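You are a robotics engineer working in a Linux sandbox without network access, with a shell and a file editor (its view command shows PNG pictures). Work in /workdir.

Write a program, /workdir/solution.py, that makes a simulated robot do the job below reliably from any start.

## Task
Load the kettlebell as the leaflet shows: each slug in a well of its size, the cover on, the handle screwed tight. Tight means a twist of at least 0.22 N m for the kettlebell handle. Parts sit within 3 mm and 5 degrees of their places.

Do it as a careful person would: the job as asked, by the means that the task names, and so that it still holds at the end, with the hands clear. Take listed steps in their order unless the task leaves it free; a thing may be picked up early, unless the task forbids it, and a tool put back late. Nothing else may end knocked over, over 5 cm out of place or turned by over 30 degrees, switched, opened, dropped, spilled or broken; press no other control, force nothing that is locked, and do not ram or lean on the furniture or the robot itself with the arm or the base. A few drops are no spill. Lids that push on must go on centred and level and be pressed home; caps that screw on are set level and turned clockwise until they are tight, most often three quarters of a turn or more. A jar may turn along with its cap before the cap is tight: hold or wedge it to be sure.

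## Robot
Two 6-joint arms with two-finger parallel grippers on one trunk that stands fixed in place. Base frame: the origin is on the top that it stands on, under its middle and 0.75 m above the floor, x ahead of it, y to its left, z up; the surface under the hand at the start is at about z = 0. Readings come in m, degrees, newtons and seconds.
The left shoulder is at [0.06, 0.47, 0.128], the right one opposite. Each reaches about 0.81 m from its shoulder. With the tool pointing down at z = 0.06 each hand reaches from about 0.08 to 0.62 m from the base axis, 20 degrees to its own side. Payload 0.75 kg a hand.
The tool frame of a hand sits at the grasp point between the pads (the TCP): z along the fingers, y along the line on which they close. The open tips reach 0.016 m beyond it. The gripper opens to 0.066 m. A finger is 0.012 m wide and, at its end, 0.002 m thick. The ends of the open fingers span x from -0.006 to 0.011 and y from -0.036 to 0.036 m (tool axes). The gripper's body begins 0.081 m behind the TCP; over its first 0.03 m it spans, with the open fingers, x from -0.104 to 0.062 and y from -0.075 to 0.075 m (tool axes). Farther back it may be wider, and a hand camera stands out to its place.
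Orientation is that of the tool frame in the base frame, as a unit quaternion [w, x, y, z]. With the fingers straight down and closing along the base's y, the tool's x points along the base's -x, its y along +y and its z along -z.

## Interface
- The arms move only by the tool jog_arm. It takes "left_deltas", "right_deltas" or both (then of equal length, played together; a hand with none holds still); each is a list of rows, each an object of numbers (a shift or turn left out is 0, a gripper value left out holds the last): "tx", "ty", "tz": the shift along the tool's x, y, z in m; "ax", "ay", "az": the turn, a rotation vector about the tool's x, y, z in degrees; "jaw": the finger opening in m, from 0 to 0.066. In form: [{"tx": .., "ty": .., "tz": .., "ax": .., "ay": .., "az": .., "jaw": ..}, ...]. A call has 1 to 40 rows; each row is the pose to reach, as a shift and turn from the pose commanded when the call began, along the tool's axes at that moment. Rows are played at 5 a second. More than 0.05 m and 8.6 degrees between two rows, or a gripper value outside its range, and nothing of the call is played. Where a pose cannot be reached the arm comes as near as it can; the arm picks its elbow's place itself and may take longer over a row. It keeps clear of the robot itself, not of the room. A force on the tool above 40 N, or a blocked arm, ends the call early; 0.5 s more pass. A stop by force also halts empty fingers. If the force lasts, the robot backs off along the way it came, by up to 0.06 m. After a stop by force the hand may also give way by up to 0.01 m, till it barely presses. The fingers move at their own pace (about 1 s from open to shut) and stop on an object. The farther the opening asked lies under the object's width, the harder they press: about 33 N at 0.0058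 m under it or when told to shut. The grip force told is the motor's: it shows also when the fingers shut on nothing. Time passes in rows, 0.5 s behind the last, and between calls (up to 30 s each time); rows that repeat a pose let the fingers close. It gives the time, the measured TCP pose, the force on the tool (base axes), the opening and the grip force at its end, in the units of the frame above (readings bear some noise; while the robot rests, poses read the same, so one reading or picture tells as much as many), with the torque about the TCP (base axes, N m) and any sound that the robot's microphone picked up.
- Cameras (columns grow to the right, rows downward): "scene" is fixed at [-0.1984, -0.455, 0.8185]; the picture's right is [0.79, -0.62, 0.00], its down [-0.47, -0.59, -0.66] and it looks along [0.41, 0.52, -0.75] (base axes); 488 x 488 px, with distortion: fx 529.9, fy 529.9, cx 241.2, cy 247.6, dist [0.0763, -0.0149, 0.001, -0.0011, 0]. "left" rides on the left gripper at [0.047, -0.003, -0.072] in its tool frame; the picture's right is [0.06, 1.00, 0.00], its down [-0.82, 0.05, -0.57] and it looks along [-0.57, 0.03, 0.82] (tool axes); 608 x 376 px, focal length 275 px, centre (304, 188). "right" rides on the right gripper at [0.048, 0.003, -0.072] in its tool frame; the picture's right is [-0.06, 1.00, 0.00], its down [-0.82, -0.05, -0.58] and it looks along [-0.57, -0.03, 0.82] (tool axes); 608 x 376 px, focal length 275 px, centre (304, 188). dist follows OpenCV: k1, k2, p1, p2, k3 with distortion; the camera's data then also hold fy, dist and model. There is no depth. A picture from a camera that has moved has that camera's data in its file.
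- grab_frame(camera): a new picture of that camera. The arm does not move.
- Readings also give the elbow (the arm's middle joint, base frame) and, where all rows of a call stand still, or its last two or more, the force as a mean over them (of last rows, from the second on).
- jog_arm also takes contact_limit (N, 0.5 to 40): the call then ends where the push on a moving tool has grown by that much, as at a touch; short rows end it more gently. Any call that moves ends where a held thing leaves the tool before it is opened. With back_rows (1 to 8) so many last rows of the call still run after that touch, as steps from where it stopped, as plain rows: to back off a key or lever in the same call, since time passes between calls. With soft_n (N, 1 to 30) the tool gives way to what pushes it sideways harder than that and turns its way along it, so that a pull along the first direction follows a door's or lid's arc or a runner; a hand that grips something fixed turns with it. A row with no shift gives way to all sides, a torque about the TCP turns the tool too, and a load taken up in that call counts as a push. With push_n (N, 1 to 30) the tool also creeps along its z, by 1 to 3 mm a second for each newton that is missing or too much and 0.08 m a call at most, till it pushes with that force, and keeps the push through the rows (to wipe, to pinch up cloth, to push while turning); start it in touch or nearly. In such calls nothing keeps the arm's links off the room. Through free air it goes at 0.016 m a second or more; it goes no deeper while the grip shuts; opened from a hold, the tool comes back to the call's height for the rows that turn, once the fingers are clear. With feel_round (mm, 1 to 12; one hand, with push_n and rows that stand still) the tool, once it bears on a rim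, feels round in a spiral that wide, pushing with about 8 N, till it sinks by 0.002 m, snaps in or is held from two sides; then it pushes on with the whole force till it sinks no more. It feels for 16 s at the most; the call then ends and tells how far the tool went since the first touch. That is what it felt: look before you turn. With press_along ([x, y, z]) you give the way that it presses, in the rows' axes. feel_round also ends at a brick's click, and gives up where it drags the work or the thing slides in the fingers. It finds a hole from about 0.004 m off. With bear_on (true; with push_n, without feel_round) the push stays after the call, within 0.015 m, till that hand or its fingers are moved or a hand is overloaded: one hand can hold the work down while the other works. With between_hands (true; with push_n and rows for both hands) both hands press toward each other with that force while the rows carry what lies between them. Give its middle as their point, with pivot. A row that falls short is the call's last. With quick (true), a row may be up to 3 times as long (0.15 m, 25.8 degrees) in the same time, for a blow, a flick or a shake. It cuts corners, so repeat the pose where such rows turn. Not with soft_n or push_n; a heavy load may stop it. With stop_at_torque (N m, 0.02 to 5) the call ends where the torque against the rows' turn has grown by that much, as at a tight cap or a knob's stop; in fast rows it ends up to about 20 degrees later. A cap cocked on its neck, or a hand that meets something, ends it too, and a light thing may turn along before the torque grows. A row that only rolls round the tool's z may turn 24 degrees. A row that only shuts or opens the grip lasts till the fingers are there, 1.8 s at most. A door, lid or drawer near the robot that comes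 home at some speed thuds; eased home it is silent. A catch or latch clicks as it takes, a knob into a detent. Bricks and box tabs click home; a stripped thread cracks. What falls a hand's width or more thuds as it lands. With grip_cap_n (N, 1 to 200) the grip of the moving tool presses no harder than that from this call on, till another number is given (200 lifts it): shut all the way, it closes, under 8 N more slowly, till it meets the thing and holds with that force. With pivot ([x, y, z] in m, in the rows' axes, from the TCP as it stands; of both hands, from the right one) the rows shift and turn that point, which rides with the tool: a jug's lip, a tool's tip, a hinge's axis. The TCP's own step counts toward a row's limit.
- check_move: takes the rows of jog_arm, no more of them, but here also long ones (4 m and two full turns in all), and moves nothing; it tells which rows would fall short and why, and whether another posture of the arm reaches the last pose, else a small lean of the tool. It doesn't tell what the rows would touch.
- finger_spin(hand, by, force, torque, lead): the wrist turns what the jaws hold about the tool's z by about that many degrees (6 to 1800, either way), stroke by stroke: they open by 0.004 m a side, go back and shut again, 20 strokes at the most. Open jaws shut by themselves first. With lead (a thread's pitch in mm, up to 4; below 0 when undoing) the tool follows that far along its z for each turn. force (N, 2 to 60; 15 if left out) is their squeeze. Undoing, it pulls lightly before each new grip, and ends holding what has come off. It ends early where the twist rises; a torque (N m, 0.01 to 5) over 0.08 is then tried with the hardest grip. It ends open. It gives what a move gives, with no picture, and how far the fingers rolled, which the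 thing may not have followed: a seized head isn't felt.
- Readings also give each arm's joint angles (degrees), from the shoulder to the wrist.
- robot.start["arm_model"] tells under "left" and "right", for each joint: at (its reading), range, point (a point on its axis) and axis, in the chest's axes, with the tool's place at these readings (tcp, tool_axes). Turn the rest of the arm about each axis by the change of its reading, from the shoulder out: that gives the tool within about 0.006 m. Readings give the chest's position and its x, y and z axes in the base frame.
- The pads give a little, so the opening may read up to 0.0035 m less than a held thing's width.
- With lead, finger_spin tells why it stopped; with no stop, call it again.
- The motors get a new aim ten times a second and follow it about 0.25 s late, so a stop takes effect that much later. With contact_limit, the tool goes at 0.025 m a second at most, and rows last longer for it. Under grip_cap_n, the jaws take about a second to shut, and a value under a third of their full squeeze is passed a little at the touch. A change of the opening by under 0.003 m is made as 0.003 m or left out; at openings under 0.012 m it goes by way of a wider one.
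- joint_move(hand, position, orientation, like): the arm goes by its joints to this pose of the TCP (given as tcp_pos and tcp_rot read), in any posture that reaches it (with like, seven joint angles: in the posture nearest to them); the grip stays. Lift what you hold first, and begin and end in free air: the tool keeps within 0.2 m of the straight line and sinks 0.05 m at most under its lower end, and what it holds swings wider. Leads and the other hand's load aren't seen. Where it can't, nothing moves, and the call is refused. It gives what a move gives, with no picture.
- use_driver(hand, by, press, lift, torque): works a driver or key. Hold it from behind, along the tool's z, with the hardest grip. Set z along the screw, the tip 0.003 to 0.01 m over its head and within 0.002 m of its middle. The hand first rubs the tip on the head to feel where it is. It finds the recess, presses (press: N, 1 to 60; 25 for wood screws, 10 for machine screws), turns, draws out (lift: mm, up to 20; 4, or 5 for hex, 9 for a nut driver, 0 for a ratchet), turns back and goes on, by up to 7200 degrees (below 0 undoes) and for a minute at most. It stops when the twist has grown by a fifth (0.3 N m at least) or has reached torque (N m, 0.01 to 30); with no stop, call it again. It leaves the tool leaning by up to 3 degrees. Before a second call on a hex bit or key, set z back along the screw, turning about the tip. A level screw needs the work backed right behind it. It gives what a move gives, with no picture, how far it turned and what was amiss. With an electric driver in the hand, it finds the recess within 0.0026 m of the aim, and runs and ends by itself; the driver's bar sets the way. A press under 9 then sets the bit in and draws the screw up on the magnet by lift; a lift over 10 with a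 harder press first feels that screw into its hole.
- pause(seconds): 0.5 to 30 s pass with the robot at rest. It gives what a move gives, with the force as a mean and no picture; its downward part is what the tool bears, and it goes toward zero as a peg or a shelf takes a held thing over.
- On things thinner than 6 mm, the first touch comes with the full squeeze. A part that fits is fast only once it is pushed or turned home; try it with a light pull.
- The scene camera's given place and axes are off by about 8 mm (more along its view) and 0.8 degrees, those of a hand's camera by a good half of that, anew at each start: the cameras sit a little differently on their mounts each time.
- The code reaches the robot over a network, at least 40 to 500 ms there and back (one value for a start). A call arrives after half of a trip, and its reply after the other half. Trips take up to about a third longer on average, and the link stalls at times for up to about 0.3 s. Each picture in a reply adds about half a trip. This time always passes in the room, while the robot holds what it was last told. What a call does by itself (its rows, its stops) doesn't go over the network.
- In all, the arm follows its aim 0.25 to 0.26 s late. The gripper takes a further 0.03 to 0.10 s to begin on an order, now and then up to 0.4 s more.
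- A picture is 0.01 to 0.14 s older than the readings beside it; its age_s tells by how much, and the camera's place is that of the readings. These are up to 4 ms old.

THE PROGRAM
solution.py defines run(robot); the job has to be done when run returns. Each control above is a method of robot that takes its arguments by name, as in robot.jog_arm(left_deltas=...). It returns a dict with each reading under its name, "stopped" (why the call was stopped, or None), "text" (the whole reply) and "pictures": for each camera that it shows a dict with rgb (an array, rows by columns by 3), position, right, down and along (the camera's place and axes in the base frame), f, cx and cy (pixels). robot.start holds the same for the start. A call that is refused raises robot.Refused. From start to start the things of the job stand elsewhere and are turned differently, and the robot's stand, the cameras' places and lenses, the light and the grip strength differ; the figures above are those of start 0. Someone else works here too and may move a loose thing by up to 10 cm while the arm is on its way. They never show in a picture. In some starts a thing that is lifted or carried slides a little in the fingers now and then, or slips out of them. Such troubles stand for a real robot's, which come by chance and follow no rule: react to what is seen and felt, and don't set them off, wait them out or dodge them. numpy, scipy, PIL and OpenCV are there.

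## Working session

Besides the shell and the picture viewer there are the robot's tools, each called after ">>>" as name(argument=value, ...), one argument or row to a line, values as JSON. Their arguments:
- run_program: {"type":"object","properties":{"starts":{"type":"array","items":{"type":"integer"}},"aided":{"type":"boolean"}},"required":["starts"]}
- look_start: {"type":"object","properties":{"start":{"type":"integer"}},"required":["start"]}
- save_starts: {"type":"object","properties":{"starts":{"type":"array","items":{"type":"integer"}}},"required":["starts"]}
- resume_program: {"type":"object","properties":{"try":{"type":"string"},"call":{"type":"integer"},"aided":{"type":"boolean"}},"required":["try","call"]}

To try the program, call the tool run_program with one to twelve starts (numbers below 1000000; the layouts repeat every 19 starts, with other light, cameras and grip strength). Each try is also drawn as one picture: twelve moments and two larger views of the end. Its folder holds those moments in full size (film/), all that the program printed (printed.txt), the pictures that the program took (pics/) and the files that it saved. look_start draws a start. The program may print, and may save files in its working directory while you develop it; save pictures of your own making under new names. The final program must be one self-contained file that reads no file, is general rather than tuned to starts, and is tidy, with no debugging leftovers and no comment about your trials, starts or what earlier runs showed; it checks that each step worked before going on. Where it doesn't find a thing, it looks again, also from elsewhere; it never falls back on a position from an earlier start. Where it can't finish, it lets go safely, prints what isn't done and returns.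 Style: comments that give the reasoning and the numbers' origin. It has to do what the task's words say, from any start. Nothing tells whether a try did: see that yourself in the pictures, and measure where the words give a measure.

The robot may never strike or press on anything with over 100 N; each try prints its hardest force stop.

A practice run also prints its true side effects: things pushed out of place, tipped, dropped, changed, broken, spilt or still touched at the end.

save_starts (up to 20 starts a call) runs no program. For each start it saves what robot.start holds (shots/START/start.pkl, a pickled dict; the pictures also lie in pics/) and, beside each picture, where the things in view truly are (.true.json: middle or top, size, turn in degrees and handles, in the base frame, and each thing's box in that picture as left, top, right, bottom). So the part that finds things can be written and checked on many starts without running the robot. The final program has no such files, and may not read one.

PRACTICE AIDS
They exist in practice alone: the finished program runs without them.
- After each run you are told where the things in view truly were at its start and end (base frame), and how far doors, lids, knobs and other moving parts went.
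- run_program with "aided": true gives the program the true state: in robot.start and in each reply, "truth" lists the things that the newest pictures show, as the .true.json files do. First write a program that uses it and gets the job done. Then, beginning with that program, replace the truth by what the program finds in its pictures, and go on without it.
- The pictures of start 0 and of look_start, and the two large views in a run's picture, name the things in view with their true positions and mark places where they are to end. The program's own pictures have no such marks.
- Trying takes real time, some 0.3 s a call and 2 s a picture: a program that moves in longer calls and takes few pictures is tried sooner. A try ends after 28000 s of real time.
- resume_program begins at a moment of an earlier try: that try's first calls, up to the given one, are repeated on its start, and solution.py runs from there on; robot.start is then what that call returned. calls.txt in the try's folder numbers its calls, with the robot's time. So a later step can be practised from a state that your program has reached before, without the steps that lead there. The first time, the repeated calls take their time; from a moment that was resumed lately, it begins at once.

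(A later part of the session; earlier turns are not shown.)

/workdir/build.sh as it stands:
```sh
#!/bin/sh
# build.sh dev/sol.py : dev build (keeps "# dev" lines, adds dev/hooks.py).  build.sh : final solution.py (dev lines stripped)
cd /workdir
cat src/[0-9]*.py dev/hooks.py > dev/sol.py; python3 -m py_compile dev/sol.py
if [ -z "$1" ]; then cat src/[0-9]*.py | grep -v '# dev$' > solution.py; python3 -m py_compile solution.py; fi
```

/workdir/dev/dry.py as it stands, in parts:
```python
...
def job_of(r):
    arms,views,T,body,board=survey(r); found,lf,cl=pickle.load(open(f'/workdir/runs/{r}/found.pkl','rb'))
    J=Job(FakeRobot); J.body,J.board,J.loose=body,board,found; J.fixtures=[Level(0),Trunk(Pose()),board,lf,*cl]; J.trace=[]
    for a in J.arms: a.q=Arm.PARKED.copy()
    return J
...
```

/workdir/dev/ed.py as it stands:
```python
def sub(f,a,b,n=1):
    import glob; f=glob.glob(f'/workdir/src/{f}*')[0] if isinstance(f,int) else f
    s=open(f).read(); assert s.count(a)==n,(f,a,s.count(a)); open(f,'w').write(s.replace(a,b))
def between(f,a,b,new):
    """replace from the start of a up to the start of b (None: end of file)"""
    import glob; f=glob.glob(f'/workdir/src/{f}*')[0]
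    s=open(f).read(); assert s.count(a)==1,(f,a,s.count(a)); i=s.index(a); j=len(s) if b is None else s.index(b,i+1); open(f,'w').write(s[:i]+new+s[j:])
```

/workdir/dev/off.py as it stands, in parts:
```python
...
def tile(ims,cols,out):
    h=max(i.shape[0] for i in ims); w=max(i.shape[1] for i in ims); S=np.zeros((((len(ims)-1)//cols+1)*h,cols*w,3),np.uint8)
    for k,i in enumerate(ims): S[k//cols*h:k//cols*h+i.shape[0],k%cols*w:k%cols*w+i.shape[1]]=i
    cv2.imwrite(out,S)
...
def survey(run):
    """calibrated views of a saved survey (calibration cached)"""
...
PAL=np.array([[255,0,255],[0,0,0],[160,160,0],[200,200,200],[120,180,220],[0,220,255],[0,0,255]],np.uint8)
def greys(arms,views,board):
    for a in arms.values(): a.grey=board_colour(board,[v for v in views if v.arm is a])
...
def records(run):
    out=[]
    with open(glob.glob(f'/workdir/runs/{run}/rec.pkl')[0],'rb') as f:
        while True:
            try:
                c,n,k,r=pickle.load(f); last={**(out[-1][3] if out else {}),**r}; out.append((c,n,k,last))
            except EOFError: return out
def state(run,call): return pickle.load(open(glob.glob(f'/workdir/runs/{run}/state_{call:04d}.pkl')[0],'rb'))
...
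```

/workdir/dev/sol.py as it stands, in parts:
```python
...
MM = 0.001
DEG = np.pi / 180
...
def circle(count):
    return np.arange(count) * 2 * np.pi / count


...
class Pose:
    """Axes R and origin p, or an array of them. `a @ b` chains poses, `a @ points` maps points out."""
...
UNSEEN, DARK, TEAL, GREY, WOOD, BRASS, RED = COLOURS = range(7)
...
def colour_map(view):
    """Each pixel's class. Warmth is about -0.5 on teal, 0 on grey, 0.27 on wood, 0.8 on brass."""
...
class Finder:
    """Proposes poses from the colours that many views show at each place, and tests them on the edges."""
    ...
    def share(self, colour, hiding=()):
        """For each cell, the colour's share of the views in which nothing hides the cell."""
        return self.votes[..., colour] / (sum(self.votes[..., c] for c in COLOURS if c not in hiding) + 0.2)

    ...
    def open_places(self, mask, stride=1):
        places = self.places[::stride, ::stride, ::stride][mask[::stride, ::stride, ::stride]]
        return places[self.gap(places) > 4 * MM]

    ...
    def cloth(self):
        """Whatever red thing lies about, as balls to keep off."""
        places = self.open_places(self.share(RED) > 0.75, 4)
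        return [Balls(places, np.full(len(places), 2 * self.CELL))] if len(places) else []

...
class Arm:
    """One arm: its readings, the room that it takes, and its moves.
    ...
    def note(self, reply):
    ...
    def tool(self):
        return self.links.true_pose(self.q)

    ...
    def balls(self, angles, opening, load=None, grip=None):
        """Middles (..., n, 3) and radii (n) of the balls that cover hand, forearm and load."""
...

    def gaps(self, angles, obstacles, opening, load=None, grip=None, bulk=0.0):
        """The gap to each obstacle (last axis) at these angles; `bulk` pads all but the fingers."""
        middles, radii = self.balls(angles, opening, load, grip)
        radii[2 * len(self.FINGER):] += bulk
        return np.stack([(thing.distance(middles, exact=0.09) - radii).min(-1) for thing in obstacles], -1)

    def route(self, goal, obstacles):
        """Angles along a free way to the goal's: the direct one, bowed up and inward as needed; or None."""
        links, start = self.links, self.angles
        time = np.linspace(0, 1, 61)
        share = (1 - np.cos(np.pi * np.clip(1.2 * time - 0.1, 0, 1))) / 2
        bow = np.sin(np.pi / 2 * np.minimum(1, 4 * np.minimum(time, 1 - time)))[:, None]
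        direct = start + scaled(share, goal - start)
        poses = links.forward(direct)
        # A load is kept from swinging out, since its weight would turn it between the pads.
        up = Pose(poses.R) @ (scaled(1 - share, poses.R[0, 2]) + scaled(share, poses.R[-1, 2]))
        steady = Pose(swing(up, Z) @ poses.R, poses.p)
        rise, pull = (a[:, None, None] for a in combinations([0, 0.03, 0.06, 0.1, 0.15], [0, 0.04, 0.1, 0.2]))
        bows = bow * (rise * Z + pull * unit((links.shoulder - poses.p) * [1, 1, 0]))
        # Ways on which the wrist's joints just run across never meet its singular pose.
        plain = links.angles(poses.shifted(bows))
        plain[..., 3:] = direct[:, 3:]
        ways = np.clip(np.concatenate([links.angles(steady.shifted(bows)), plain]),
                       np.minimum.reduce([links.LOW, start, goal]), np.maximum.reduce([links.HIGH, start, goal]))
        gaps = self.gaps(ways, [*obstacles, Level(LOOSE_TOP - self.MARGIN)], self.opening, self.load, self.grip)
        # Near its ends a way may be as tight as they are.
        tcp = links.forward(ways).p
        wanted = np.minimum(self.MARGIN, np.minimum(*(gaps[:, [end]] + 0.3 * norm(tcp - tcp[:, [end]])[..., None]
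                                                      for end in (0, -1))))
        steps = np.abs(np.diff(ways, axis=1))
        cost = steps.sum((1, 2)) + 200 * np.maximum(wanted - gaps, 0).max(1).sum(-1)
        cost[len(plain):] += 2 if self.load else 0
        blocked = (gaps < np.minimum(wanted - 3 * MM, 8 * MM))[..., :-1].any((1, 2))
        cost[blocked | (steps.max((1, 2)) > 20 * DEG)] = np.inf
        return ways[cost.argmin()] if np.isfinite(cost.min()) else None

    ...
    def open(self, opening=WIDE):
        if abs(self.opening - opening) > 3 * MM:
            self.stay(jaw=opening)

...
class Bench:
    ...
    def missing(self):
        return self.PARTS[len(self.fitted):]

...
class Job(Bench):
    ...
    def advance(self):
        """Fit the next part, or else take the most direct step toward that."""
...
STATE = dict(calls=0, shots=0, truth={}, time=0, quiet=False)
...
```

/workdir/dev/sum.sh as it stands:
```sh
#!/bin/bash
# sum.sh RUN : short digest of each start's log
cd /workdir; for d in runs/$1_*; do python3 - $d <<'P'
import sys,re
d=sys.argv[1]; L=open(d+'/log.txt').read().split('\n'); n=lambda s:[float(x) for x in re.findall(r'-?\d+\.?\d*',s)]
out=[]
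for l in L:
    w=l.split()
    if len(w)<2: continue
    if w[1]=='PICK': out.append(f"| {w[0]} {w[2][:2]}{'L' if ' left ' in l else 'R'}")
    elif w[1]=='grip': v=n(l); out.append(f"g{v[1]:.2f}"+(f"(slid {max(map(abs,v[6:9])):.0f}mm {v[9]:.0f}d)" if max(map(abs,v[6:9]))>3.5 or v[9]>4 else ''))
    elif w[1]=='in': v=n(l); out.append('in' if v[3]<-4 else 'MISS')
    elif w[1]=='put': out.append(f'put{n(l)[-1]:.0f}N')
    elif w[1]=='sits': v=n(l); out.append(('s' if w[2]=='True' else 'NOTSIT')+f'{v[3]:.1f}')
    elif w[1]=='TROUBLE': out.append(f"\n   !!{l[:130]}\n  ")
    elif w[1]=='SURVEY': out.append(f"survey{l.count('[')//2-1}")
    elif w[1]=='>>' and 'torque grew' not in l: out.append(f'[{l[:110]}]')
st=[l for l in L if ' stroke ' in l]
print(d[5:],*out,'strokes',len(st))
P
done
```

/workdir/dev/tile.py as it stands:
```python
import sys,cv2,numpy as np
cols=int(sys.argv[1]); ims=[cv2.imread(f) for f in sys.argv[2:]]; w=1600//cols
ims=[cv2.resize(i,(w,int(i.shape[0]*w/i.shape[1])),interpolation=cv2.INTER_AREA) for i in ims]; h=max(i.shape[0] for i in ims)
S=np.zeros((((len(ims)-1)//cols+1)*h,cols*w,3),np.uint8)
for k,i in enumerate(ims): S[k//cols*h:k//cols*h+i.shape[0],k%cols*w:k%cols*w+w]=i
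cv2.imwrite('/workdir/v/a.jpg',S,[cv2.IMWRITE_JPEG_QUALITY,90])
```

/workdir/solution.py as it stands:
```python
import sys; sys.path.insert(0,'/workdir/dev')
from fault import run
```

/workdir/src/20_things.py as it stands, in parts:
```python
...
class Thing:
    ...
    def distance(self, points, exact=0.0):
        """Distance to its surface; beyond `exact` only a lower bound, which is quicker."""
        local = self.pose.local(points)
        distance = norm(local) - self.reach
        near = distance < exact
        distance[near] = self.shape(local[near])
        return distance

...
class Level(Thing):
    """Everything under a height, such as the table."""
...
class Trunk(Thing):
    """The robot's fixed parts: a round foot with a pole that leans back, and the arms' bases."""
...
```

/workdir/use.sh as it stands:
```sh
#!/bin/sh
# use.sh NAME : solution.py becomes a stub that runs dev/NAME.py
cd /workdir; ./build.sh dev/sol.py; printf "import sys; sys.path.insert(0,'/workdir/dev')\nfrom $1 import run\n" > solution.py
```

```bash
cd /workdir && grep -H "PICK handle" runs/01[2-8]*/log.txt | awk '{ if ($8>30) printf "%s c%s %s>%s | ", substr($1,6,11), $10, $13, $14}'; echo; sleep 300; cat /tmp/collect.txt | awk '{printf "%s:%s e%s | ", $1,$2,$10}'; echo; cat /tmp/dry.txt | cut -c1-250
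```

```text
013_start38 c2.23 15.5>80.0 | 013_start41 c2.18 9.74>85.0 | 013_start44 c2.06 17.0>65.0 | 013_start45 c2.00 20.5>75.0 | 014_start39 c4.03 0.31>96.0 | 014_start49 c5.48 15.7>11.2 | 014_start49 c4.29 5.33>6.23 | 014_start49 c3.61 15.1>95.8 | 014_start50 c4.35 30.1>77.0 | 014_start52 c5.31 30.0>60.8 | 017_start46 c3.65 13.1>95.8 | 017_start53 c4.22 27.4>95.2 | 017_start56 c3.95 28.1>95.2 | 017_start59 c3.15 0.82>96.0 | 018_start48 c3.88 0.40>96.0 | 018_start48 c3.50 2.48>88.0 | 018_start60 c2.23 7.58>88.0 | 018_start63 c2.15 9.93>72.0 | 018_start64 c2.11 15.2>80.0 | 
20:7 e3.2 | 23:7 e2.8 | 24:7 e3.3 | 26:7 e2.4 | 30:7 e2.9 | 31:7 e2.6 | 32:7 e2.4 | 33:7 e1.7 | 34:7 e2.4 | 37:7 e1.1 | 16:7 e1.4 | 17:7 e2.1 | 9:7 e1.5 | 38:7 e2.2 | 41:7 e2.8 | 44:7 e2.1 | 45:7 e2.5 | 39:7 e3.0 | 42:7 e2.7 | 43:7 e2.1 | 49:7 e2.0 | 50:7 e4.3 | 52:7 e2.0 | 46:7 e2.8 | 46:7 e2.8 | 51:7 e3.5 | 53:7 e2.2 | 54:7 e1.4 | 55:7 e2.3 | 56:7 e1.0 | 59:7 e2.6 | 48:7 e3.0 | 60:7 e2.6 | 61:7 e2.9 | 62:7 e2.9 | 63:7 e1.8 | 64:7 e2.2 | 
start20 stL24>24:0.1 stL24>24:0.1 stL31>60:3.9 stL24>24:0.5 brL24>24:0.1 brL12>12:0.9 coR0>0:0.3 haR0>96:4.0 haR13>13:0.8 165 348 15
start23 stR24>24:0.1 stL24>24:0.1 stL39>50:0.9 stL24>24:0.2 brR24>24:0.1 haL45>45:2.3 brR30>60:1.1 brR24>24:0.5 coR16>16:1.1 haL8>8:0.6 182 396 15
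start24 stL24>24:0.1 stL24>24:0.3 stR11>10_:2.8 stL40>50:0.9 stL32>32:0.5 brL24>24:0.1 brL17>18:0.9 coR8>8:0.6 haR17>17:0.9 164 336 20
start26 stL24>24:0.1 stL24>24:0.2 stL31>60:1.3 stL24>24:0.9 brL24>24:0.1 brL40>50:1.4 brR32>32:0.7 coR10>0:0.5 haR0>96:3.0 haR17>17:0.9 180 378 14
start30 stR24>24:0.1 stL24>24:0.1 stR24>24:0.2 brR24>24:0.1 brL40>50:1.6 brL24>24:0.2 coR16>8:0.7 haL16>11_:5.3 haL36>61:4.4 haL19>19:1.0 183 386 21
start31 stR24>24:0.2 stR24>24:0.2 stL25>70:5.6 stR24>24:0.3 brR24>24:0.1 brL32>32:0.5 coR0>0:0.2 haR30>77:4.6 haR6>6:0.5 168 362 14
start32 stL24>24:0.1 stL24>24:0.3 stR33>60:3.2 stL24>24:0.1 brL24>24:0.1 brL30>60:1.4 brL12>12:0.8 coR8>0:0.3 haR13>13:0.8 164 326 12
start33 stL24>24:0.1 stR24>24:0.1 stL24>24:0.2 brL24>24:0.2 brL28>70:1.4 brR32>32:0.5 coR0>0:0.2 haR15>76:5.3 haR8>8:0.6 167 351 15
start34 stL24>24:0.1 stL24>24:0.2 stL24>24:0.5 brL30>60:1.3 brL24>24:0.2 brL25>70:1.4 brR32>32:0.5 coR0>0:0.2 haR12>12:0.6 162 341 14
start37 stL24>24:0.0 stR24>24:0.1 stR24>24:0.3 brL24>24:0.1 brR24>24:0.2 coR0>0:0.2 haR28>95:4.2 haR6>6:0.4 152 329 10
start16 stL24>24:0.1 stL24>24:0.1 stL12>12:0.7 brL24>24:0.1 brL24>24:0.4 coR24>24:1.6 haL30>30:1.3 132 261 7
start17 stR24>24:0.1 stL24>24:0.2 stL24>24:0.6 brL24>24:0.2 brR24>24:0.4 coR0>0:0.2 haR13>13:0.7 133 280 7
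start9 stR24>24:0.1 stL24>24:0.2 stL18>18:0.7 brL24>24:0.1 brL24>24:0.5 coR11>8:0.8 haR18>18:0.9 133 276 7
start38 stL24>24:0.1 stL24>24:0.1 stL23>24:0.3 brR24>24:0.1 brL24>24:0.1 coR8>0:0.5 haR0>96:3.1 haR17>17:0.9 152 317 11
start41 stL24>24:0.1 stL32>32:0.5 stL24>24:0.6 brL24>24:0.1 brR24>24:0.2 coR12>8:0.7 haR7>88:2.5 haR22>22:1.1 150 311 11
start44 stL24>24:0.1 stL24>24:0.2 stL18>18:0.7 brL24>24:0.1 brL12>12:0.9 coR0>0:0.2 haR10>72:2.2 haR6>6:0.5 150 309 10
start45 stL24>24:0.1 stL24>24:0.2 stL41>50:1.3 stL24>24:0.9 brL24>24:0.2 brL40>50:1.3 brR32>32:0.7 coR10>0:0.5 haR0>96:3.0 haR17>17:0.9 180 387 14
start39 stL24>24:0.1 stL24>24:0.1 stL37>50:2.1 stL24>24:0.5 brL24>24:0.1 brL11>12:0.8 coR0>0:0.3 haR0>96:4.1 haR13>13:0.8 165 349 14
start42 stR24>24:0.1 stL24>24:0.1 stL39>50:0.9 stL24>24:0.2 brR24>24:0.1 haL45>45:2.3 brR30>60:1.3 brR24>24:0.5 coR16>16:1.1 haL8>8:0.6 182 396 14
start43 stL24>24:0.1 stL24>24:0.3 stR11>10_:2.7 stL40>50:0.9 stL32>32:0.5 brL24>24:0.1 brL18>18:0.9 coR8>8:0.6 haR17>17:0.9 164 347 18
start49 stR24>24:0.1 stL24>24:0.1 stR24>24:0.2 brR24>24:0.1 brL40>50:1.4 brL24>24:0.2 coR16>8:0.7 haL16>11_:5.2 haL36>61:4.4 haL19>19:0.9 183 385 20
start50 stR24>24:0.2 stR24>24:0.2 stL0>0_:2.5 stL40>50:1.2 stR24>24:0.3 brR24>24:0.1 brL32>32:0.5 coR0>0:0.2 haR30>77:4.5 haR6>6:0.5 183 411 17
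start52 stL24>24:0.1 stR24>24:0.1 stL24>24:0.2 brL24>24:0.2 brL27>70:1.4 brR32>32:0.5 coR0>0:0.2 haR15>76:5.5 haR8>8:0.6 167 351 15
start46 stL24>24:0.1 stL24>24:0.3 stL18>18:0.8 brR24>24:0.1 brL39>50:1.3 brL24>24:0.2 coR0>0:0.2 haR13>96:3.7 haR6>6:0.5 167 364 11
start46 stL24>24:0.1 stL24>24:0.3 stL18>18:0.8 brR24>24:0.1 brL39>50:1.3 brL24>24:0.2 coR0>0:0.2 haR13>96:3.7 haR6>6:0.5 167 366 11
start51 stL23>24:0.1 stL24>24:0.3 stR35>60:3.3 stL24>24:0.1 brL24>24:0.1 brL30>60:1.6 brL12>12:0.8 coR8>0:0.3 haR14>13:0.8 164 324 13
start53 stL24>24:0.1 stL24>24:0.2 stL24>24:0.5 brL31>60:1.3 brL24>24:0.2 brL28>70:1.4 brR32>32:0.5 coR0>0:0.2 haR12>12:0.6 162 340 15
start54 stL24>24:0.1 stL24>24:0.1 stL12>12:0.7 brL24>24:0.1 brL24>24:0.4 coR24>24:1.6 haL30>30:1.3 132 261 8
start55 stR24>24:0.1 stL24>24:0.2 stL24>24:0.6 brL24>24:0.2 brR24>24:0.5 coR0>0:0.2 haR14>13:0.7 133 279 7
start56 stL24>24:0.0 stR24>24:0.1 stR24>24:0.3 brL24>24:0.1 brR24>24:0.2 coR0>0:0.2 haR28>95:3.9 haR6>6:0.4 152 329 10
start59 stL24>24:0.1 stL24>24:0.3 stL40>40:0.8 TROUBLE the left arm has no free way move>travel>travel 43 76 3
start48 stL24>24:0.1 stL24>24:0.1 stL42>50:1.5 stL24>24:0.3 brL24>24:0.1 brR32>32:0.5 coR9>0:0.2 haR35>61:4.1 haR12>12:0.7 165 352 11
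start60 stL24>24:0.1 stL32>32:0.5 stL24>24:0.6 brL24>24:0.0 brR24>24:0.2 coR12>8:0.7 haR7>88:2.6 haR22>22:1.1 150 313 9
start61 stR24>24:0.1 stL24>24:0.1 stL40>50:0.9 stL24>24:0.2 brR24>24:0.1 haL45>45:2.3 brR30>60:1.3 brR24>24:0.6 coR16>16:1.1 haL8>8:0.6 182 394 14
start62 stL24>24:0.1 stL24>24:0.3 stR11>10_:2.9 stL40>50:0.9 stL32>32:0.5 brL24>24:0.1 brL18>18:0.9 coR8>8:0.6 haR17>17:0.9 164 349 19
start63 stL24>24:0.1 stL24>24:0.2 stL18>18:0.7 brL24>24:0.1 brL12>12:0.9 coR0>0:0.2 haR10>72:2.2 haR6>6:0.5 150 317 10
start64 stL24>24:0.1 stL23>24:0.2 stL31>60:1.3 stL24>24:0.9 brL24>24:0.2 brL40>50:1.2 brR32>32:0.7 coR10>0:0.5 haR0>96:2.9 haR17>17:0.9 180 378 14
```

```bash
cd /workdir && cat > dev/t2.py <<'E'
from dry import *
import inspect,textwrap
J=job_of('017_start59')
src=textwrap.dedent(inspect.getsource(Arm.route)).replace("    return ways[","    STATE['r']=dict(locals())\n    return ways[")
ns=dict(vars(sol)); exec(src,ns); Arm.route=ns['route']
try:
    while J.missing(): J.advance()
except Trouble as e: print(e)
r=STATE['r']; print(r['start']/DEG,r['goal']/DEG,r['tcp'][0,[0,-1]]); names=[type(o).__name__ for o in r['obstacles']]
d=(r['gaps']-np.minimum(r['wanted']-3*MM,8*MM))[...,:-1]
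for k in range(0,40,2):
    t,o=np.unravel_index(d[k].argmin(),d[k].shape); print(k,t,names[o],round(d[k].min()/MM,1),round(r['gaps'][k,t,o]/MM,1),round(r['gaps'][k,0,o]/MM,1),round(r['gaps'][k,-1,o]/MM,1),round(r['steps'][k].max()/DEG))
E
OMP_NUM_THREADS=1 python3 dev/t2.py
```

```text
the left arm has no free way
[ 52.7   16.39 100.92 -44.62  65.31 102.88] [ 53.08  26.51  84.77 -30.54  95.25 132.55] [[0.42 0.21 0.11]
 [0.37 0.22 0.11]]
0 23 Balls -1.0 -4.3 -3.5 15.2 1
2 2 Balls -2.5 -2.8 -3.5 15.2 3
4 21 Balls -13.6 -11.1 -3.5 15.2 1
6 2 Balls -6.1 -6.1 -3.5 15.2 3
8 21 Balls -18.2 -10.2 -3.5 15.2 1
10 2 Balls -8.1 -7.4 -3.5 15.2 2
12 5 Balls -15.9 -7.9 -3.5 15.2 1
14 2 Balls -9.6 -7.2 -3.5 15.2 3
16 3 Balls -15.0 -7.6 -3.5 15.2 2
18 2 Balls -12.0 -7.2 -3.5 15.2 3
20 23 Balls -1.0 -4.3 -3.5 15.2 1
22 1 Balls -2.7 -5.7 -3.5 15.2 3
24 14 Balls -14.3 -11.1 -3.5 15.2 1
26 2 Balls -6.0 -6.1 -3.5 15.2 3
28 5 Balls -14.6 -10.7 -3.5 15.2 1
30 2 Balls -8.3 -8.3 -3.5 15.2 2
32 3 Balls -14.7 -10.5 -3.5 15.2 1
34 2 Balls -9.8 -8.6 -3.5 15.2 3
36 2 Balls -14.7 -10.4 -3.5 15.2 2
38 3 Balls -12.1 -4.1 -3.5 15.2 3
```

```bash
cd /workdir && cat >> dev/t2.py <<'E'
print(names); 
for o in r['obstacles']:
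    if isinstance(o,Balls): m=o.pose@o.middles; print(len(m),m.min(0),m.max(0))
a=J.arms[0]; m,rad=a.balls(r['start'],a.opening,a.load,a.grip); c=J.fixtures[4]; g=c.distance(m,exact=1)-rad; print(g.argmin(),len(g),m[g.argmin()],g.min())
print(c.pose@c.middles)
for run in RUNS:
    found,lf,cl=pickle.load(open(f'/workdir/runs/{run}/found.pkl','rb'))
    if cl: m=cl[0].pose@cl[0].middles; print(run[9:],len(m),m.min(0),m.max(0))
E
OMP_NUM_THREADS=1 python3 dev/t2.py | tail -n +24 | head -120 | awk 'NR<6 || !/^ \[/'
```

```text
['Level', 'Trunk', 'Board', 'Leaflet', 'Balls', 'Cover', 'Handle', 'Slug', 'Slug', 'Slug', 'Slug', 'Body', 'Balls']
275 [0.42 0.2  0.02] [0.61 0.53 0.16]
40 [ 0.07 -0.5   0.3 ] [ 0.44 -0.39  0.51]
38 45 [0.42 0.21 0.12] -0.003497089208509935
[[0.42 0.23 0.13]
```

```bash
cd /workdir && OMP_NUM_THREADS=1 python3 dev/t2.py | tail -n 32 | grep -v '^ \[' | tr '\n' '|'; cat > dev/t3.py <<'E'
from off import *
arms,views,T,body,board=survey('017_start59'); greys(arms,views,board)
ims=[]
for v in [views[k] for k in (0,1,3,7)]:
    ims+=[np.clip(v.rgb,0,255).astype(np.uint8)[...,::-1],PAL[colour_map(v)]]
tile([cv2.resize(i,(400,247)) for i in ims],4,'/workdir/v/a.jpg')
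print([t for t in T if 'shorts' in t['name'] or 'leaf' in t['name']])
E
python3 dev/t3.py
```

```text
31 775 [0.32 0.24 0.02] [0.55 0.53 0.16]|32 647 [0.34 0.28 0.02] [0.56 0.53 0.16]|33 701 [0.32 0.29 0.02] [0.53 0.53 0.16]|34 602 [0.31 0.32 0.02] [0.5  0.53 0.14]|37 740 [0.24 0.31 0.02] [0.45 0.53 0.16]|16 201 [0.34 0.32 0.02] [0.53 0.5  0.16]|17 494 [0.39 0.21 0.02] [0.6  0.53 0.16]|9 684 [0.23 0.34 0.02] [0.44 0.53 0.16]|38 534 [0.32 0.29 0.02] [0.53 0.53 0.16]|41 426 [0.37 0.29 0.02] [0.6  0.53 0.16]|44 731 [0.29 0.29 0.02] [0.5  0.53 0.14]|45 622 [0.32 0.31 0.02] [0.53 0.53 0.16]|39 488 [0.34 0.23 0.02] [0.56 0.47 0.16]|42 544 [0.23 0.34 0.02] [0.45 0.53 0.16]|43 380 [0.39 0.18 0.02] [0.61 0.45 0.16]|49 351 [0.36 0.2  0.02] [0.56 0.53 0.16]|50 779 [0.32 0.21 0.02] [0.55 0.53 0.13]|52 510 [0.32 0.29 0.02] [0.52 0.53 0.16]|46 730 [0.34 0.26 0.02] [0.56 0.53 0.13]|46 723 [0.34 0.26 0.02] [0.55 0.53 0.13]|51 597 [0.36 0.29 0.02] [0.58 0.53 0.16]|53 650 [0.31 0.31 0.02] [0.52 0.53 0.14]|54 271 [0.34 0.32 0.02] [0.53 0.52 0.14]|55 503 [0.37 0.31 0.02] [0.6  0.53 0.16]|56 675 [0.24 0.31 0.02] [0.47 0.53 0.16]|59 275 [0.42 0.2  0.02] [0.61 0.53 0.16]|48 642 [0.32 0.29 0.02] [0.52 0.52 0.16]|60 480 [0.37 0.29 0.02] [0.6  0.48 0.16]|61 539 [0.24 0.36 0.02] [0.45 0.53 0.16]|62 416 [0.39 0.16 0.02] [0.61 0.45 0.16]|63 730 [0.29 0.31 0.02] [0.5  0.53 0.14]|64 533 [0.32 0.29 0.02] [0.53 0.53 0.14]|[{'name': 'red gym shorts', 'centre': [0.536, 0.478, 0.032], 'corners': [[0.429, 0.541, 0.036], [0.497, 0.35, 0.002], [0.658, 0.426, 0.008], [0.574, 0.601, 0.005]], 'top_z': 0.113, 'own_corners': [[0.494, 0.488, 0.001], [0.501, 0.364, 0.002], [0.607, 0.36, 0.006], [0.634, 0.488, 0.002]], 'lies_open': 0.18, 'neck': [0.563, 0.403, 0.001]}, {'name': 'kettlebell leaflet', 'centre': [0.624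, 0.016, 0.133], 'size': [0.42, 0.193, 0.265], 'yaw': -91.0, 'tilt': 0, 'foot_top_z': [0.0, 0.265]}]
```

View /workdir/v/a.jpg

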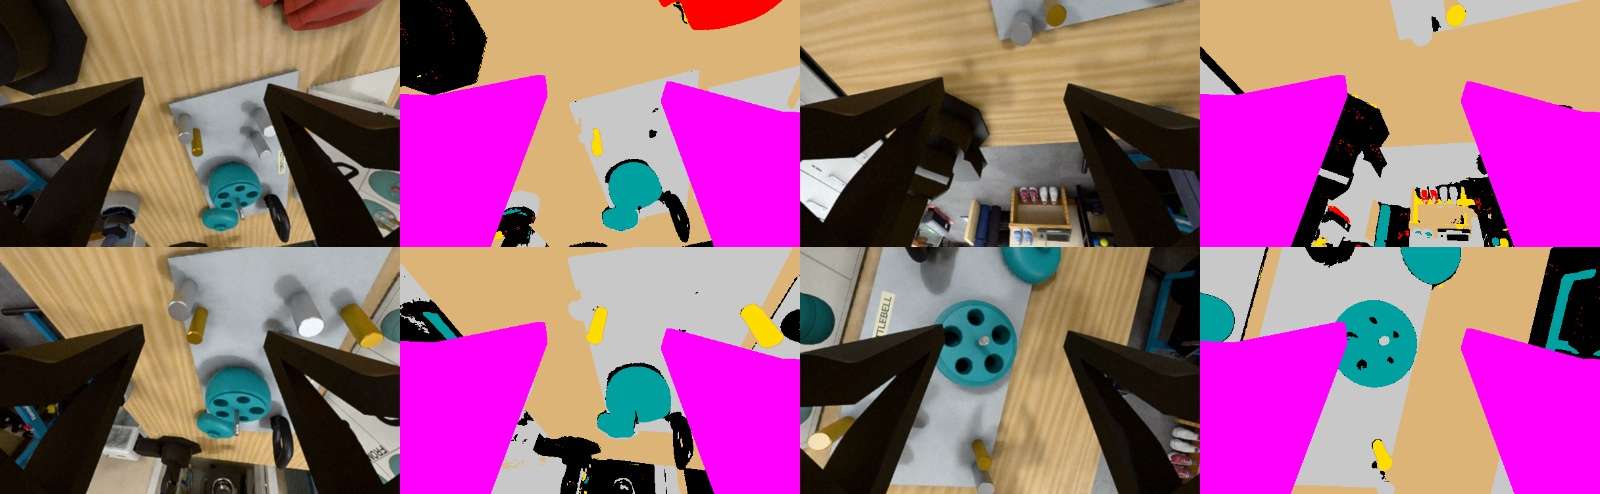

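```bash
cd /workdir/dev && python3 - <<'E'
from ed import *
sub(55,'''        """Whatever red thing lies about, as balls to keep off."""
        places = self.open_places(self.share(RED) > 0.75, 4)
''','''        """Whatever red thing lies about, as balls to keep off: the cells that are red right down to the table."""
        places = self.open_places(np.minimum.accumulate(self.share(RED), axis=2) > 0.6, 4)
''')
E
cd .. && cat > dev/t3.py <<'E'
from off import *
ims=[]
for run in ['017_start59','018_start62','014_start50','017_start56','018_start48','014_start49']:
    arms,views,T,body,board=survey(run); greys(arms,views,board)
    F=Finder(views,board,[Level(0),Trunk(Pose()),board]); c=F.cloth()[0]; m=c.pose@c.middles
    old=pickle.load(open(f'/workdir/runs/{run}/found.pkl','rb'))[2][0]; o=old.pose@old.middles
    im=np.full((260,260,3),255,np.uint8); P=lambda p:(int((0.62-p[1])*500),int((0.68-p[0])*500))
    for p in o: cv2.circle(im,P(p),3,(220,220,220),-1)
    for p in m[np.argsort(m[:,2])]: cv2.circle(im,P(p),3,(0,int(p[2]*1500),255),-1)
    t=[t for t in T if 'shorts' in t['name']][0]
    for k,col in (('corners',(255,0,0)),('own_corners',(0,150,0))): cv2.polylines(im,[np.array([P(p) for p in t[k]])],True,col)
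    ims.append(im); print(len(m),m[:,2].max())
tile(ims,6,'/workdir/v/a.jpg')
E
./build.sh x; python3 dev/t3.py
```

```text
432 0.14400000000000002
599 0.16
993 0.16
867 0.16
809 0.16
570 0.16
```

View /workdir/v/a.jpg

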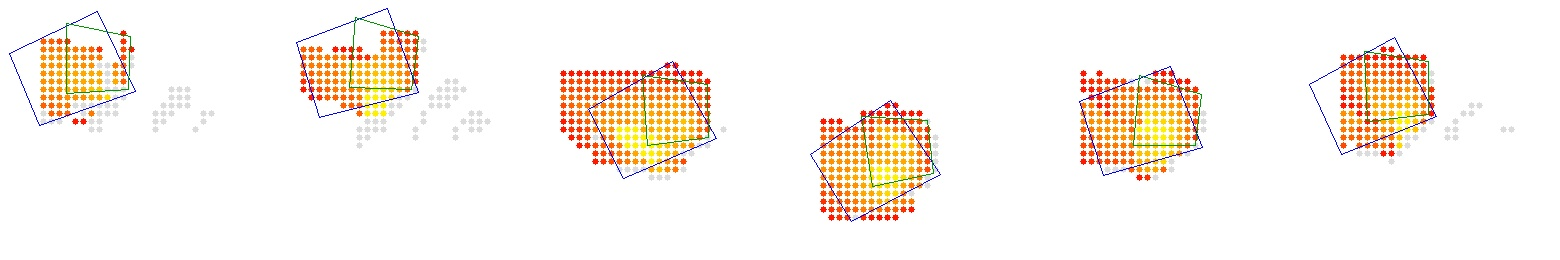

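```bash
cd /workdir && cat > dev/faults.json <<'E'
{"62":["off:co","drop:ha"],"63":["off:ha"],"64":["lost:ha"],"59":["off:st"]}
E
./use.sh fault; rm -rf runs/018_start62/pics runs/018_start62/d0*.jpg
```

```text
(no output)
```

>>> run_program(
  starts=[48,59,62,63,64],
  aided=true,
)

```text
start 48: the program ran to its end; ended at 785 s after 331 calls; force stops 0; side effects: none; picture: runs/019_start48/film.png
truly, at the start (base frame, m): kettlebell body middle [0.186, 0.0, 0.075], turned -95.0 degrees; thick steel slug middle [0.335, 0.29, 0.014], turned 178.0 degrees; thin brass slug middle [0.096, 0.179, 0.034], turned -76.0 degrees; thick steel slug middle [0.354, 0.192, 0.046], turned -162.0 degrees; thick steel slug middle [0.332, -0.034, 0.046], turned 154.0 degrees; thin brass slug middle [0.236, 0.152, 0.046], turned 6.0 degrees; kettlebell cover middle [0.064, -0.148, 0.033], turned 179.0 degrees; kettlebell handle middle [0.306, -0.179, 0.029], turned -118.0 degrees; kettlebell leaflet middle [0.484, -0.028, 0.133], turned -95.0 degrees; kettlebell board middle [0.226, -0.004, 0.011], turned -95.0 degrees; red gym shorts middle [0.431, 0.421, 0.032], its own corners (two of the hem, then the upper outer ends) [[0.389, 0.434, 0.001], [0.389, 0.31, 0.001], [0.492, 0.297, 0.006], [0.529, 0.422, 0.002]], the middle of its top edge [0.451, 0.344, 0.001], 18% lying open
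truly, at the end (base frame, m): kettlebell body middle [0.186, -0.001, 0.075], turned -97.0 degrees; kettlebell cover middle [0.185, -0.001, 0.103], turned 148.0 degrees; kettlebell handle middle [0.186, -0.001, 0.188], turned 106.0 degrees; red gym shorts middle [0.431, 0.421, 0.032], its own corners (two of the hem, then the upper outer ends) [[0.389, 0.434, 0.001], [0.389, 0.31, 0.001], [0.492, 0.297, 0.006], [0.529, 0.422, 0.002]], the middle of its top edge [0.451, 0.344, 0.001], 18% lying open
The kettlebell is loaded and its handle is tight.

start 59: the program ran to its end; ended at 729 s after 337 calls; force stops 0; side effects: none; picture: runs/019_start59/film.png
truly, at the start (base frame, m): kettlebell body middle [0.333, 0.02, 0.075], turned -91.0 degrees; thick steel slug middle [0.267, 0.24, 0.046], turned -90.0 degrees; thin brass slug middle [0.278, 0.197, 0.046], turned -39.0 degrees; thick steel slug middle [0.422, 0.206, 0.046], turned 130.0 degrees; thick steel slug middle [0.411, 0.143, 0.046], turned 177.0 degrees; thin brass slug middle [0.491, 0.183, 0.046], turned -74.0 degrees; kettlebell cover middle [0.261, -0.196, 0.033], turned -178.0 degrees; kettlebell handle middle [0.441, -0.146, 0.074], turned -91.0 degrees; kettlebell board middle [0.373, 0.02, 0.011], turned -91.0 degrees; kettlebell leaflet middle [0.624, 0.016, 0.133], turned -91.0 degrees; red gym shorts middle [0.536, 0.478, 0.032], its own corners (two of the hem, then the upper outer ends) [[0.494, 0.488, 0.001], [0.501, 0.364, 0.002], [0.607, 0.36, 0.006], [0.634, 0.488, 0.002]], the middle of its top edge [0.563, 0.403, 0.001], 18% lying open
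truly, at the end (base frame, m): kettlebell body middle [0.333, 0.02, 0.075], turned -91.0 degrees; kettlebell cover middle [0.333, 0.019, 0.103], turned -132.0 degrees; kettlebell handle middle [0.333, 0.02, 0.188], turned -66.0 degrees; red gym shorts middle [0.536, 0.478, 0.032], its own corners (two of the hem, then the upper outer ends) [[0.494, 0.488, 0.001], [0.501, 0.364, 0.002], [0.607, 0.36, 0.006], [0.634, 0.488, 0.002]], the middle of its top edge [0.563, 0.403, 0.001], 18% lying open
Trouble: injected drop.
The kettlebell is loaded and its handle is tight.

start 62: the program ran to its end; ended at 1206 s after 496 calls; force stops 0; side effects: none; picture: runs/019_start62/film.png
truly, at the start (base frame, m): kettlebell body middle [0.295, -0.007, 0.075], turned -97.0 degrees; thick steel slug middle [0.227, 0.277, 0.034], turned 70.0 degrees; thin brass slug middle [0.278, 0.252, 0.046], turned 112.0 degrees; thick steel slug middle [0.45, 0.038, 0.046], turned -30.0 degrees; thick steel slug middle [0.493, -0.071, 0.014], turned -97.0 degrees; thin brass slug middle [0.372, 0.08, 0.046], turned -102.0 degrees; kettlebell handle middle [0.384, -0.184, 0.074], turned -97.0 degrees; kettlebell board middle [0.335, -0.012, 0.011], turned -97.0 degrees; kettlebell leaflet middle [0.628, -0.032, 0.133], turned -94.0 degrees; red gym shorts middle [0.547, 0.429, 0.032], its own corners (two of the hem, then the upper outer ends) [[0.505, 0.442, 0.001], [0.501, 0.318, 0.002], [0.607, 0.304, 0.006], [0.645, 0.43, 0.002]], the middle of its top edge [0.567, 0.352, 0.001], 18% lying open
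truly, at the end (base frame, m): kettlebell body middle [0.294, -0.007, 0.075], turned -97.0 degrees; kettlebell cover middle [0.295, -0.008, 0.103], turned -177.0 degrees; kettlebell handle middle [0.294, -0.007, 0.188], turned 2.0 degrees; red gym shorts middle [0.547, 0.429, 0.032], its own corners (two of the hem, then the upper outer ends) [[0.505, 0.442, 0.001], [0.501, 0.318, 0.002], [0.607, 0.304, 0.006], [0.645, 0.43, 0.002]], the middle of its top edge [0.567, 0.352, 0.001], 18% lying open
Trouble: injected drop.
Trouble: injected drop.
The kettlebell is loaded and its handle is tight.

start 63: the program ran to its end; ended at 872 s after 370 calls; force stops 0; side effects: none; picture: runs/019_start63/film.png
truly, at the start (base frame, m): kettlebell body middle [0.185, -0.034, 0.075], turned -91.0 degrees; thick steel slug middle [0.231, 0.209, 0.046], turned -132.0 degrees; thin brass slug middle [0.157, 0.246, 0.034], turned 133.0 degrees; thick steel slug middle [0.216, 0.146, 0.046], turned -23.0 degrees; thick steel slug middle [0.298, 0.033, 0.046], turned 178.0 degrees; thin brass slug middle [0.323, 0.099, 0.046], turned -156.0 degrees; kettlebell cover middle [0.12, -0.241, 0.035], turned -58.0 degrees; kettlebell handle middle [0.325, -0.246, 0.029], turned -110.0 degrees; kettlebell leaflet middle [0.484, -0.041, 0.133], turned -91.0 degrees; kettlebell board middle [0.225, -0.035, 0.011], turned -91.0 degrees; red gym shorts middle [0.394, 0.425, 0.032], its own corners (two of the hem, then the upper outer ends) [[0.351, 0.434, 0.001], [0.359, 0.31, 0.002], [0.465, 0.307, 0.006], [0.491, 0.435, 0.002]], the middle of its top edge [0.421, 0.35, 0.001], 18% lying open
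truly, at the end (base frame, m): kettlebell body middle [0.18, -0.03, 0.075], turned -97.0 degrees; kettlebell cover middle [0.181, -0.031, 0.103], turned -65.0 degrees; kettlebell handle middle [0.18, -0.03, 0.188], turned -16.0 degrees; red gym shorts middle [0.394, 0.425, 0.032], its own corners (two of the hem, then the upper outer ends) [[0.351, 0.434, 0.001], [0.359, 0.31, 0.002], [0.465, 0.307, 0.006], [0.491, 0.435, 0.002]], the middle of its top edge [0.421, 0.35, 0.001], 18% lying open
Trouble: injected drop.
The kettlebell is loaded and its handle is tight.

start 64: the program ran to its end; ended at 967 s after 437 calls; force stops 0; side effects: none; picture: runs/019_start64/film.png
truly, at the start (base frame, m): kettlebell body middle [0.324, -0.036, 0.075], turned 78.0 degrees; thick steel slug middle [0.308, 0.259, 0.014], turned -174.0 degrees; thin brass slug middle [0.105, 0.191, 0.011], turned 94.0 degrees; thick steel slug middle [0.411, 0.139, 0.046], turned -178.0 degrees; thick steel slug middle [0.401, 0.084, 0.046], turned -116.0 degrees; thin brass slug middle [0.238, 0.122, 0.046], turned -107.0 degrees; kettlebell cover middle [0.14, -0.23, 0.034], turned -19.0 degrees; kettlebell handle middle [0.334, -0.248, 0.029], turned 19.0 degrees; kettlebell board middle [0.28, -0.045, 0.011], turned -91.0 degrees; kettlebell leaflet middle [0.534, -0.04, 0.133], turned -90.0 degrees; red gym shorts middle [0.429, 0.422, 0.032], its own corners (two of the hem, then the upper outer ends) [[0.385, 0.43, 0.001], [0.398, 0.307, 0.002], [0.504, 0.307, 0.006], [0.526, 0.436, 0.002]], the middle of its top edge [0.458, 0.348, 0.001], 18% lying open
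truly, at the end (base frame, m): kettlebell body middle [0.321, -0.033, 0.075], turned 74.0 degrees; kettlebell cover middle [0.32, -0.033, 0.103], turned -53.0 degrees; kettlebell handle middle [0.321, -0.033, 0.188], turned -30.0 degrees
Trouble: injected drop.
Trouble: the handle did not stay as it was put.
The kettlebell is loaded and its handle is tight.
```

```bash
cd /workdir; dev/sum.sh 019 | cut -c1-520; grep -n "did not stay" -B22 -A8 runs/019_start64/log.txt | cut -c1-230
```

```text
019_start48 survey7 | 34 stL g0.88 in s1.3 | 56 stL g0.88 in s1.6 | 79 stL g0.89 put6N | 97 stR g0.90 in s0.9 | 123 brL g0.86 in s0.4 | 148 brR g0.81 in s0.2 | 169 coR g0.73 in s-0.3 | 200 haR g0.55(slid 5mm 2d) put7N | 223 haR g0.63 in s0.2 s0.7 strokes 9
019_start59 survey7 | 34 stL [45 >> FAULT off:st] [46 >> FAULT drop:st] [47    >> heard: thud] 
   !!47 TROUBLE injected drop advance>fit_part>insert>measure2
   survey7 | 83 stL g0.84 in s0.5 | 105 stL g0.89 in s0.6 | 127 stL g0.84 put8N | 146 stL g0.89 in s0.9 | 167 brL g0.88 in s0.2 | 187 brL g0.81 in s0.6 | 212 coR g0.62 in s-0.5 | 242 haR g0.60 in s0.2 s0.9 strokes 8
019_start62 survey7 | 34 stL g0.88 MISS g0.88 in s1.2 | 62 stL g0.85 in s0.0 | 87 stR put6N | 104 stL g0.87 put11N | 124 stL g0.83 in s0.9 | 145 brL g0.90 in s0.5 | 168 brL g0.77 in s0.4 | 191 coR [202 >> FAULT off:co] [203 >> FAULT drop:co] 
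   !!204 TROUBLE injected drop advance>fit_part>insert>measure2
   survey1 survey2 | 274 coL g0.73 put16N | 295 coL g0.67 in s0.4 | 324 haR [338 >> FAULT drop:ha] 
   !!339 TROUBLE injected drop advance>fit_part>insert>measure2
   [340    >> heard: thud] survey1 | 377 haL g0.65 put12N | 400 haL g0.64 in s0.4 s0.8 strokes 8
019_start63 survey7 | 34 stL g0.77 in s1.1 | 57 stL g0.86 in s0.8 | 80 stL g0.86 in s-0.7 | 102 brL g0.86 in s-0.2 | 123 brL g0.81 in s0.3 | 148 coR g0.72 in s-0.4 | 180 haR g0.65 put8N | 202 haR [213 >> FAULT off:ha] [214 >> FAULT drop:ha] 
   !!215 TROUBLE injected drop advance>fit_part>insert>measure2
   survey1 | 248 haL g0.48(slid 3mm 4d) put9N | 272 haL g0.51 in s0.3 s0.9 strokes 8
019_start64 survey7 | 34 stL g0.88 in s0.4 | 55 stL g0.90 in s0.9 | 76 stL g0.86 put8N | 94 stR g0.87 in s0.3 | 117 brL g0.86 in s-0.6 | 139 brL g0.84 put13N | 158 brR g0.83 in s-0.1 | 185 coR g0.65 in s-0.7 | 214 haR [223 >> FAULT lost:ha] 
   !!224 TROUBLE injected drop advance>move>travel2
   survey1 | 261 haR g0.54 put13N 
   !!283 TROUBLE the handle did not stay as it was put advance>move
   survey1 | 317 haR g0.66 put9N | 339 haR g0.61 in s0.1 s1.0 strokes 8
181-224 TROUBLE injected drop advance>move>travel2
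182-261 found body 0.40 0.84
183-261 seated? handle 0.12
184-261 SURVEY [0.32 -0.036 0.086] [[han [0.31 -0.19 0.034] 96 0.78]]
185-261 PICK handle [313.7 -189.9 34.5] tilt 95.5 cost 3.00 right lean 0.52 96.0 open 53.1 to [224.9 -244.4 12.0] 0.000
186-263 refit handle 0.62 [312.9 -190.4 34.7] 94.9 moved [-0.79 -0.51 0.22] 0.67
187-264    creep [-0.24 -2.19 -62.5] 1.11 [4.60 3.00 -0.30] 0.000
188-265    creep [0.36 0.72 -16.8] 0.33 [1.30 0.60 3.00] 1.19
189-266    creep [-0.56 -0.46 -4.23] 0.11 [1.20 0.70 2.70] 1.22
190-267    creep [-0.26 -0.32 -1.02] 0.10 [0.80 -0.50 1.40] 1.19
191-268 shut 23.2 33.2 [-0.066 0.022 -0.005 0.046 0.34 0.064]
192-269 lifted 23.2 [0.20 0.10 -6.60]
193-271 look left az 120.0 el 20.0 0.20 0.35 [81.5 46.5 47.5 -3.82 70.8 19.8]
194-273 look left az 45.0 el 40.0 0.29 0.35 [64.3 42.2 43.3 -5.48 50.1 -109.6]
195-275 grip handle 0.54 [226.5 -244.0 66.1] 1.27 moved [0.38 -0.40 0.071] 0.50
196-275    truth [[body [324.0 -36.0 75.0] 78.0 0] [handle [228.0 -243.0 127.0] -150.0 1]]
197-275    creep [0.57 0.41 -50.1] 1.27 [1.60 0.90 -1.30] 0.000
198-276    creep [0.078 0.041 -12.3] 0.13 [-1.50 -0.10 -0.50] -0.23
199-277    creep [-0.65 -0.10 -3.61] 0.25 [-3.70 -1.50 -0.40] 0.30
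200-278    creep [-0.54 -0.35 0.12] 0.36 [-4.20 -1.30 -1.00] -0.72
201-279 put [1.08 -0.36 0.026] 0.57 [-1.00 -4.30 13.1]
202-283 refit handle 0.20 [229.6 -241.4 12.0] 1.49 moved [3.86 2.92 -0.040] 2.45
203:283 TROUBLE the handle did not stay as it was put advance>move
204-317 found body 0.37 0.72
205-317 seated? handle 0.11
206-317 SURVEY [0.32 -0.036 0.086] [[han [0.28 -0.29 0.038] 103 0.73]]
207-317 PICK handle [278.9 -285.1 37.9] tilt 102.8 cost 4.23 right lean 28.7 74.2 open 53.1 to [224.9 -244.4 12.0] 0.000
208-319 refit handle 0.58 [278.3 -284.6 38.0] 102.0 moved [-0.54 0.45 0.11] 1.11
209-320    creep [-15.6 23.3 -56.3] 2.25 [4.80 -0.20 -1.40] 0.000
210-321    creep [-4.93 6.48 -13.1] 0.73 [0.80 -0.60 2.60] -0.37
211-322    creep [-1.73 -0.32 -4.09] 0.18 [0.60 -0.40 3.60] -0.22
```

```bash
cd /workdir && python3 dev/tile.py 2 runs/019_start64/d0275_* runs/019_start64/d0283_* runs/019_start64/d0263_*; cat > dev/t3.py <<'E'
from off import *
J=state('019_start64',261); a=J.arms[1]
for c,n,k,r in records('019_start64'):
    if 275<=c<=283:
        a.note(r); print(c,n,len(k.get('right_deltas',[])),a.tool.p/MM,a.tool.axis,a.tool.R[:,1],a.q/DEG,a.opening,a.force,r['time_s'],[(t['centre'],t['yaw'],t['tilt']) for t in r['truth'] if 'handle' in t['name']])
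E
python3 dev/t3.py
```

```text
275 grab_frame 0 [ 226.83 -251.47  172.47] [-0.5   0.86  0.11] [-0.04  0.1  -0.99] [ 10.85  12.16 137.6   74.27 104.87 119.76] 0.0232 [ 0.9  0.9 -1.7] 572.3 [([0.228, -0.243, 0.127], -150.0, 1)]
276 jog_arm 6 [ 227.12 -250.9   135.49] [-0.5   0.86  0.11] [-0.06  0.09 -0.99] [ 10.9   19.9  137.69  72.58 102.71 113.39] 0.0232 [-1.5 -0.1 -0.5] 578.9 [([0.227, -0.243, 0.09], -150.0, 1)]
277 jog_arm 2 [ 227.85 -250.76  126.8 ] [-0.5   0.86  0.11] [-0.06  0.09 -0.99] [ 10.87  21.83 137.47  72.3  102.21 111.63] 0.0232 [-3.7 -1.5 -0.4] 579.9 [([0.228, -0.243, 0.081], -150.0, 1)]
278 jog_arm 1 [ 227.74 -250.51  123.08] [-0.5   0.86  0.1 ] [-0.06  0.09 -0.99] [ 11.02  22.63 137.13  71.89 102.03 110.91] 0.0232 [-4.2 -1.3 -1. ] 580.7 [([0.228, -0.243, 0.078], -150.0, 1)]
279 jog_arm 3 [ 228.27 -251.22  119.22] [-0.5   0.86  0.12] [-0.06  0.1  -0.99] [ 10.84  23.91 137.09  71.9  102.24 109.67] 0.0234 [-1.  -4.3 13.1] 581.8 [([0.228, -0.243, 0.074], -150.0, 0)]
280 jog_arm 2 [ 227.47 -251.26  114.39] [-0.5   0.86  0.11] [-0.06  0.09 -0.99] [ 10.87  24.68 137.04  71.51 101.72 108.86] 0.0374 [-2.9 -1.2  2.3] 583.0 [([0.229, -0.243, 0.074], -150.0, 0)]
281 jog_arm 9 [ 260.17 -306.37  106.44] [-0.5   0.86  0.12] [-0.06  0.1  -0.99] [ -0.61  28.78 130.68  60.84 106.54 109.37] 0.0382 [-2.  -1.8  8.9] 585.4 [([0.246, -0.272, 0.075], -150.0, 30)]
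282 jog_arm 1 [ 260.26 -307.02  103.43] [-0.5   0.86  0.11] [-0.06  0.09 -0.99] [ -0.76  29.08 130.56  60.46 106.06 109.85] 0.066 [-1.5  1.2  0.9] 586.6 [([0.245, -0.279, 0.057], -148.0, 63)]
283 grab_frame 0 [ 260.26 -307.02  103.43] [-0.5   0.86  0.11] [-0.06  0.09 -0.99] [ -0.76  29.08 130.56  60.46 106.06 109.85] 0.066 [-1.5  1.2  0.9] 586.6 [([0.245, -0.28, 0.058], -147.0, 63)]
```

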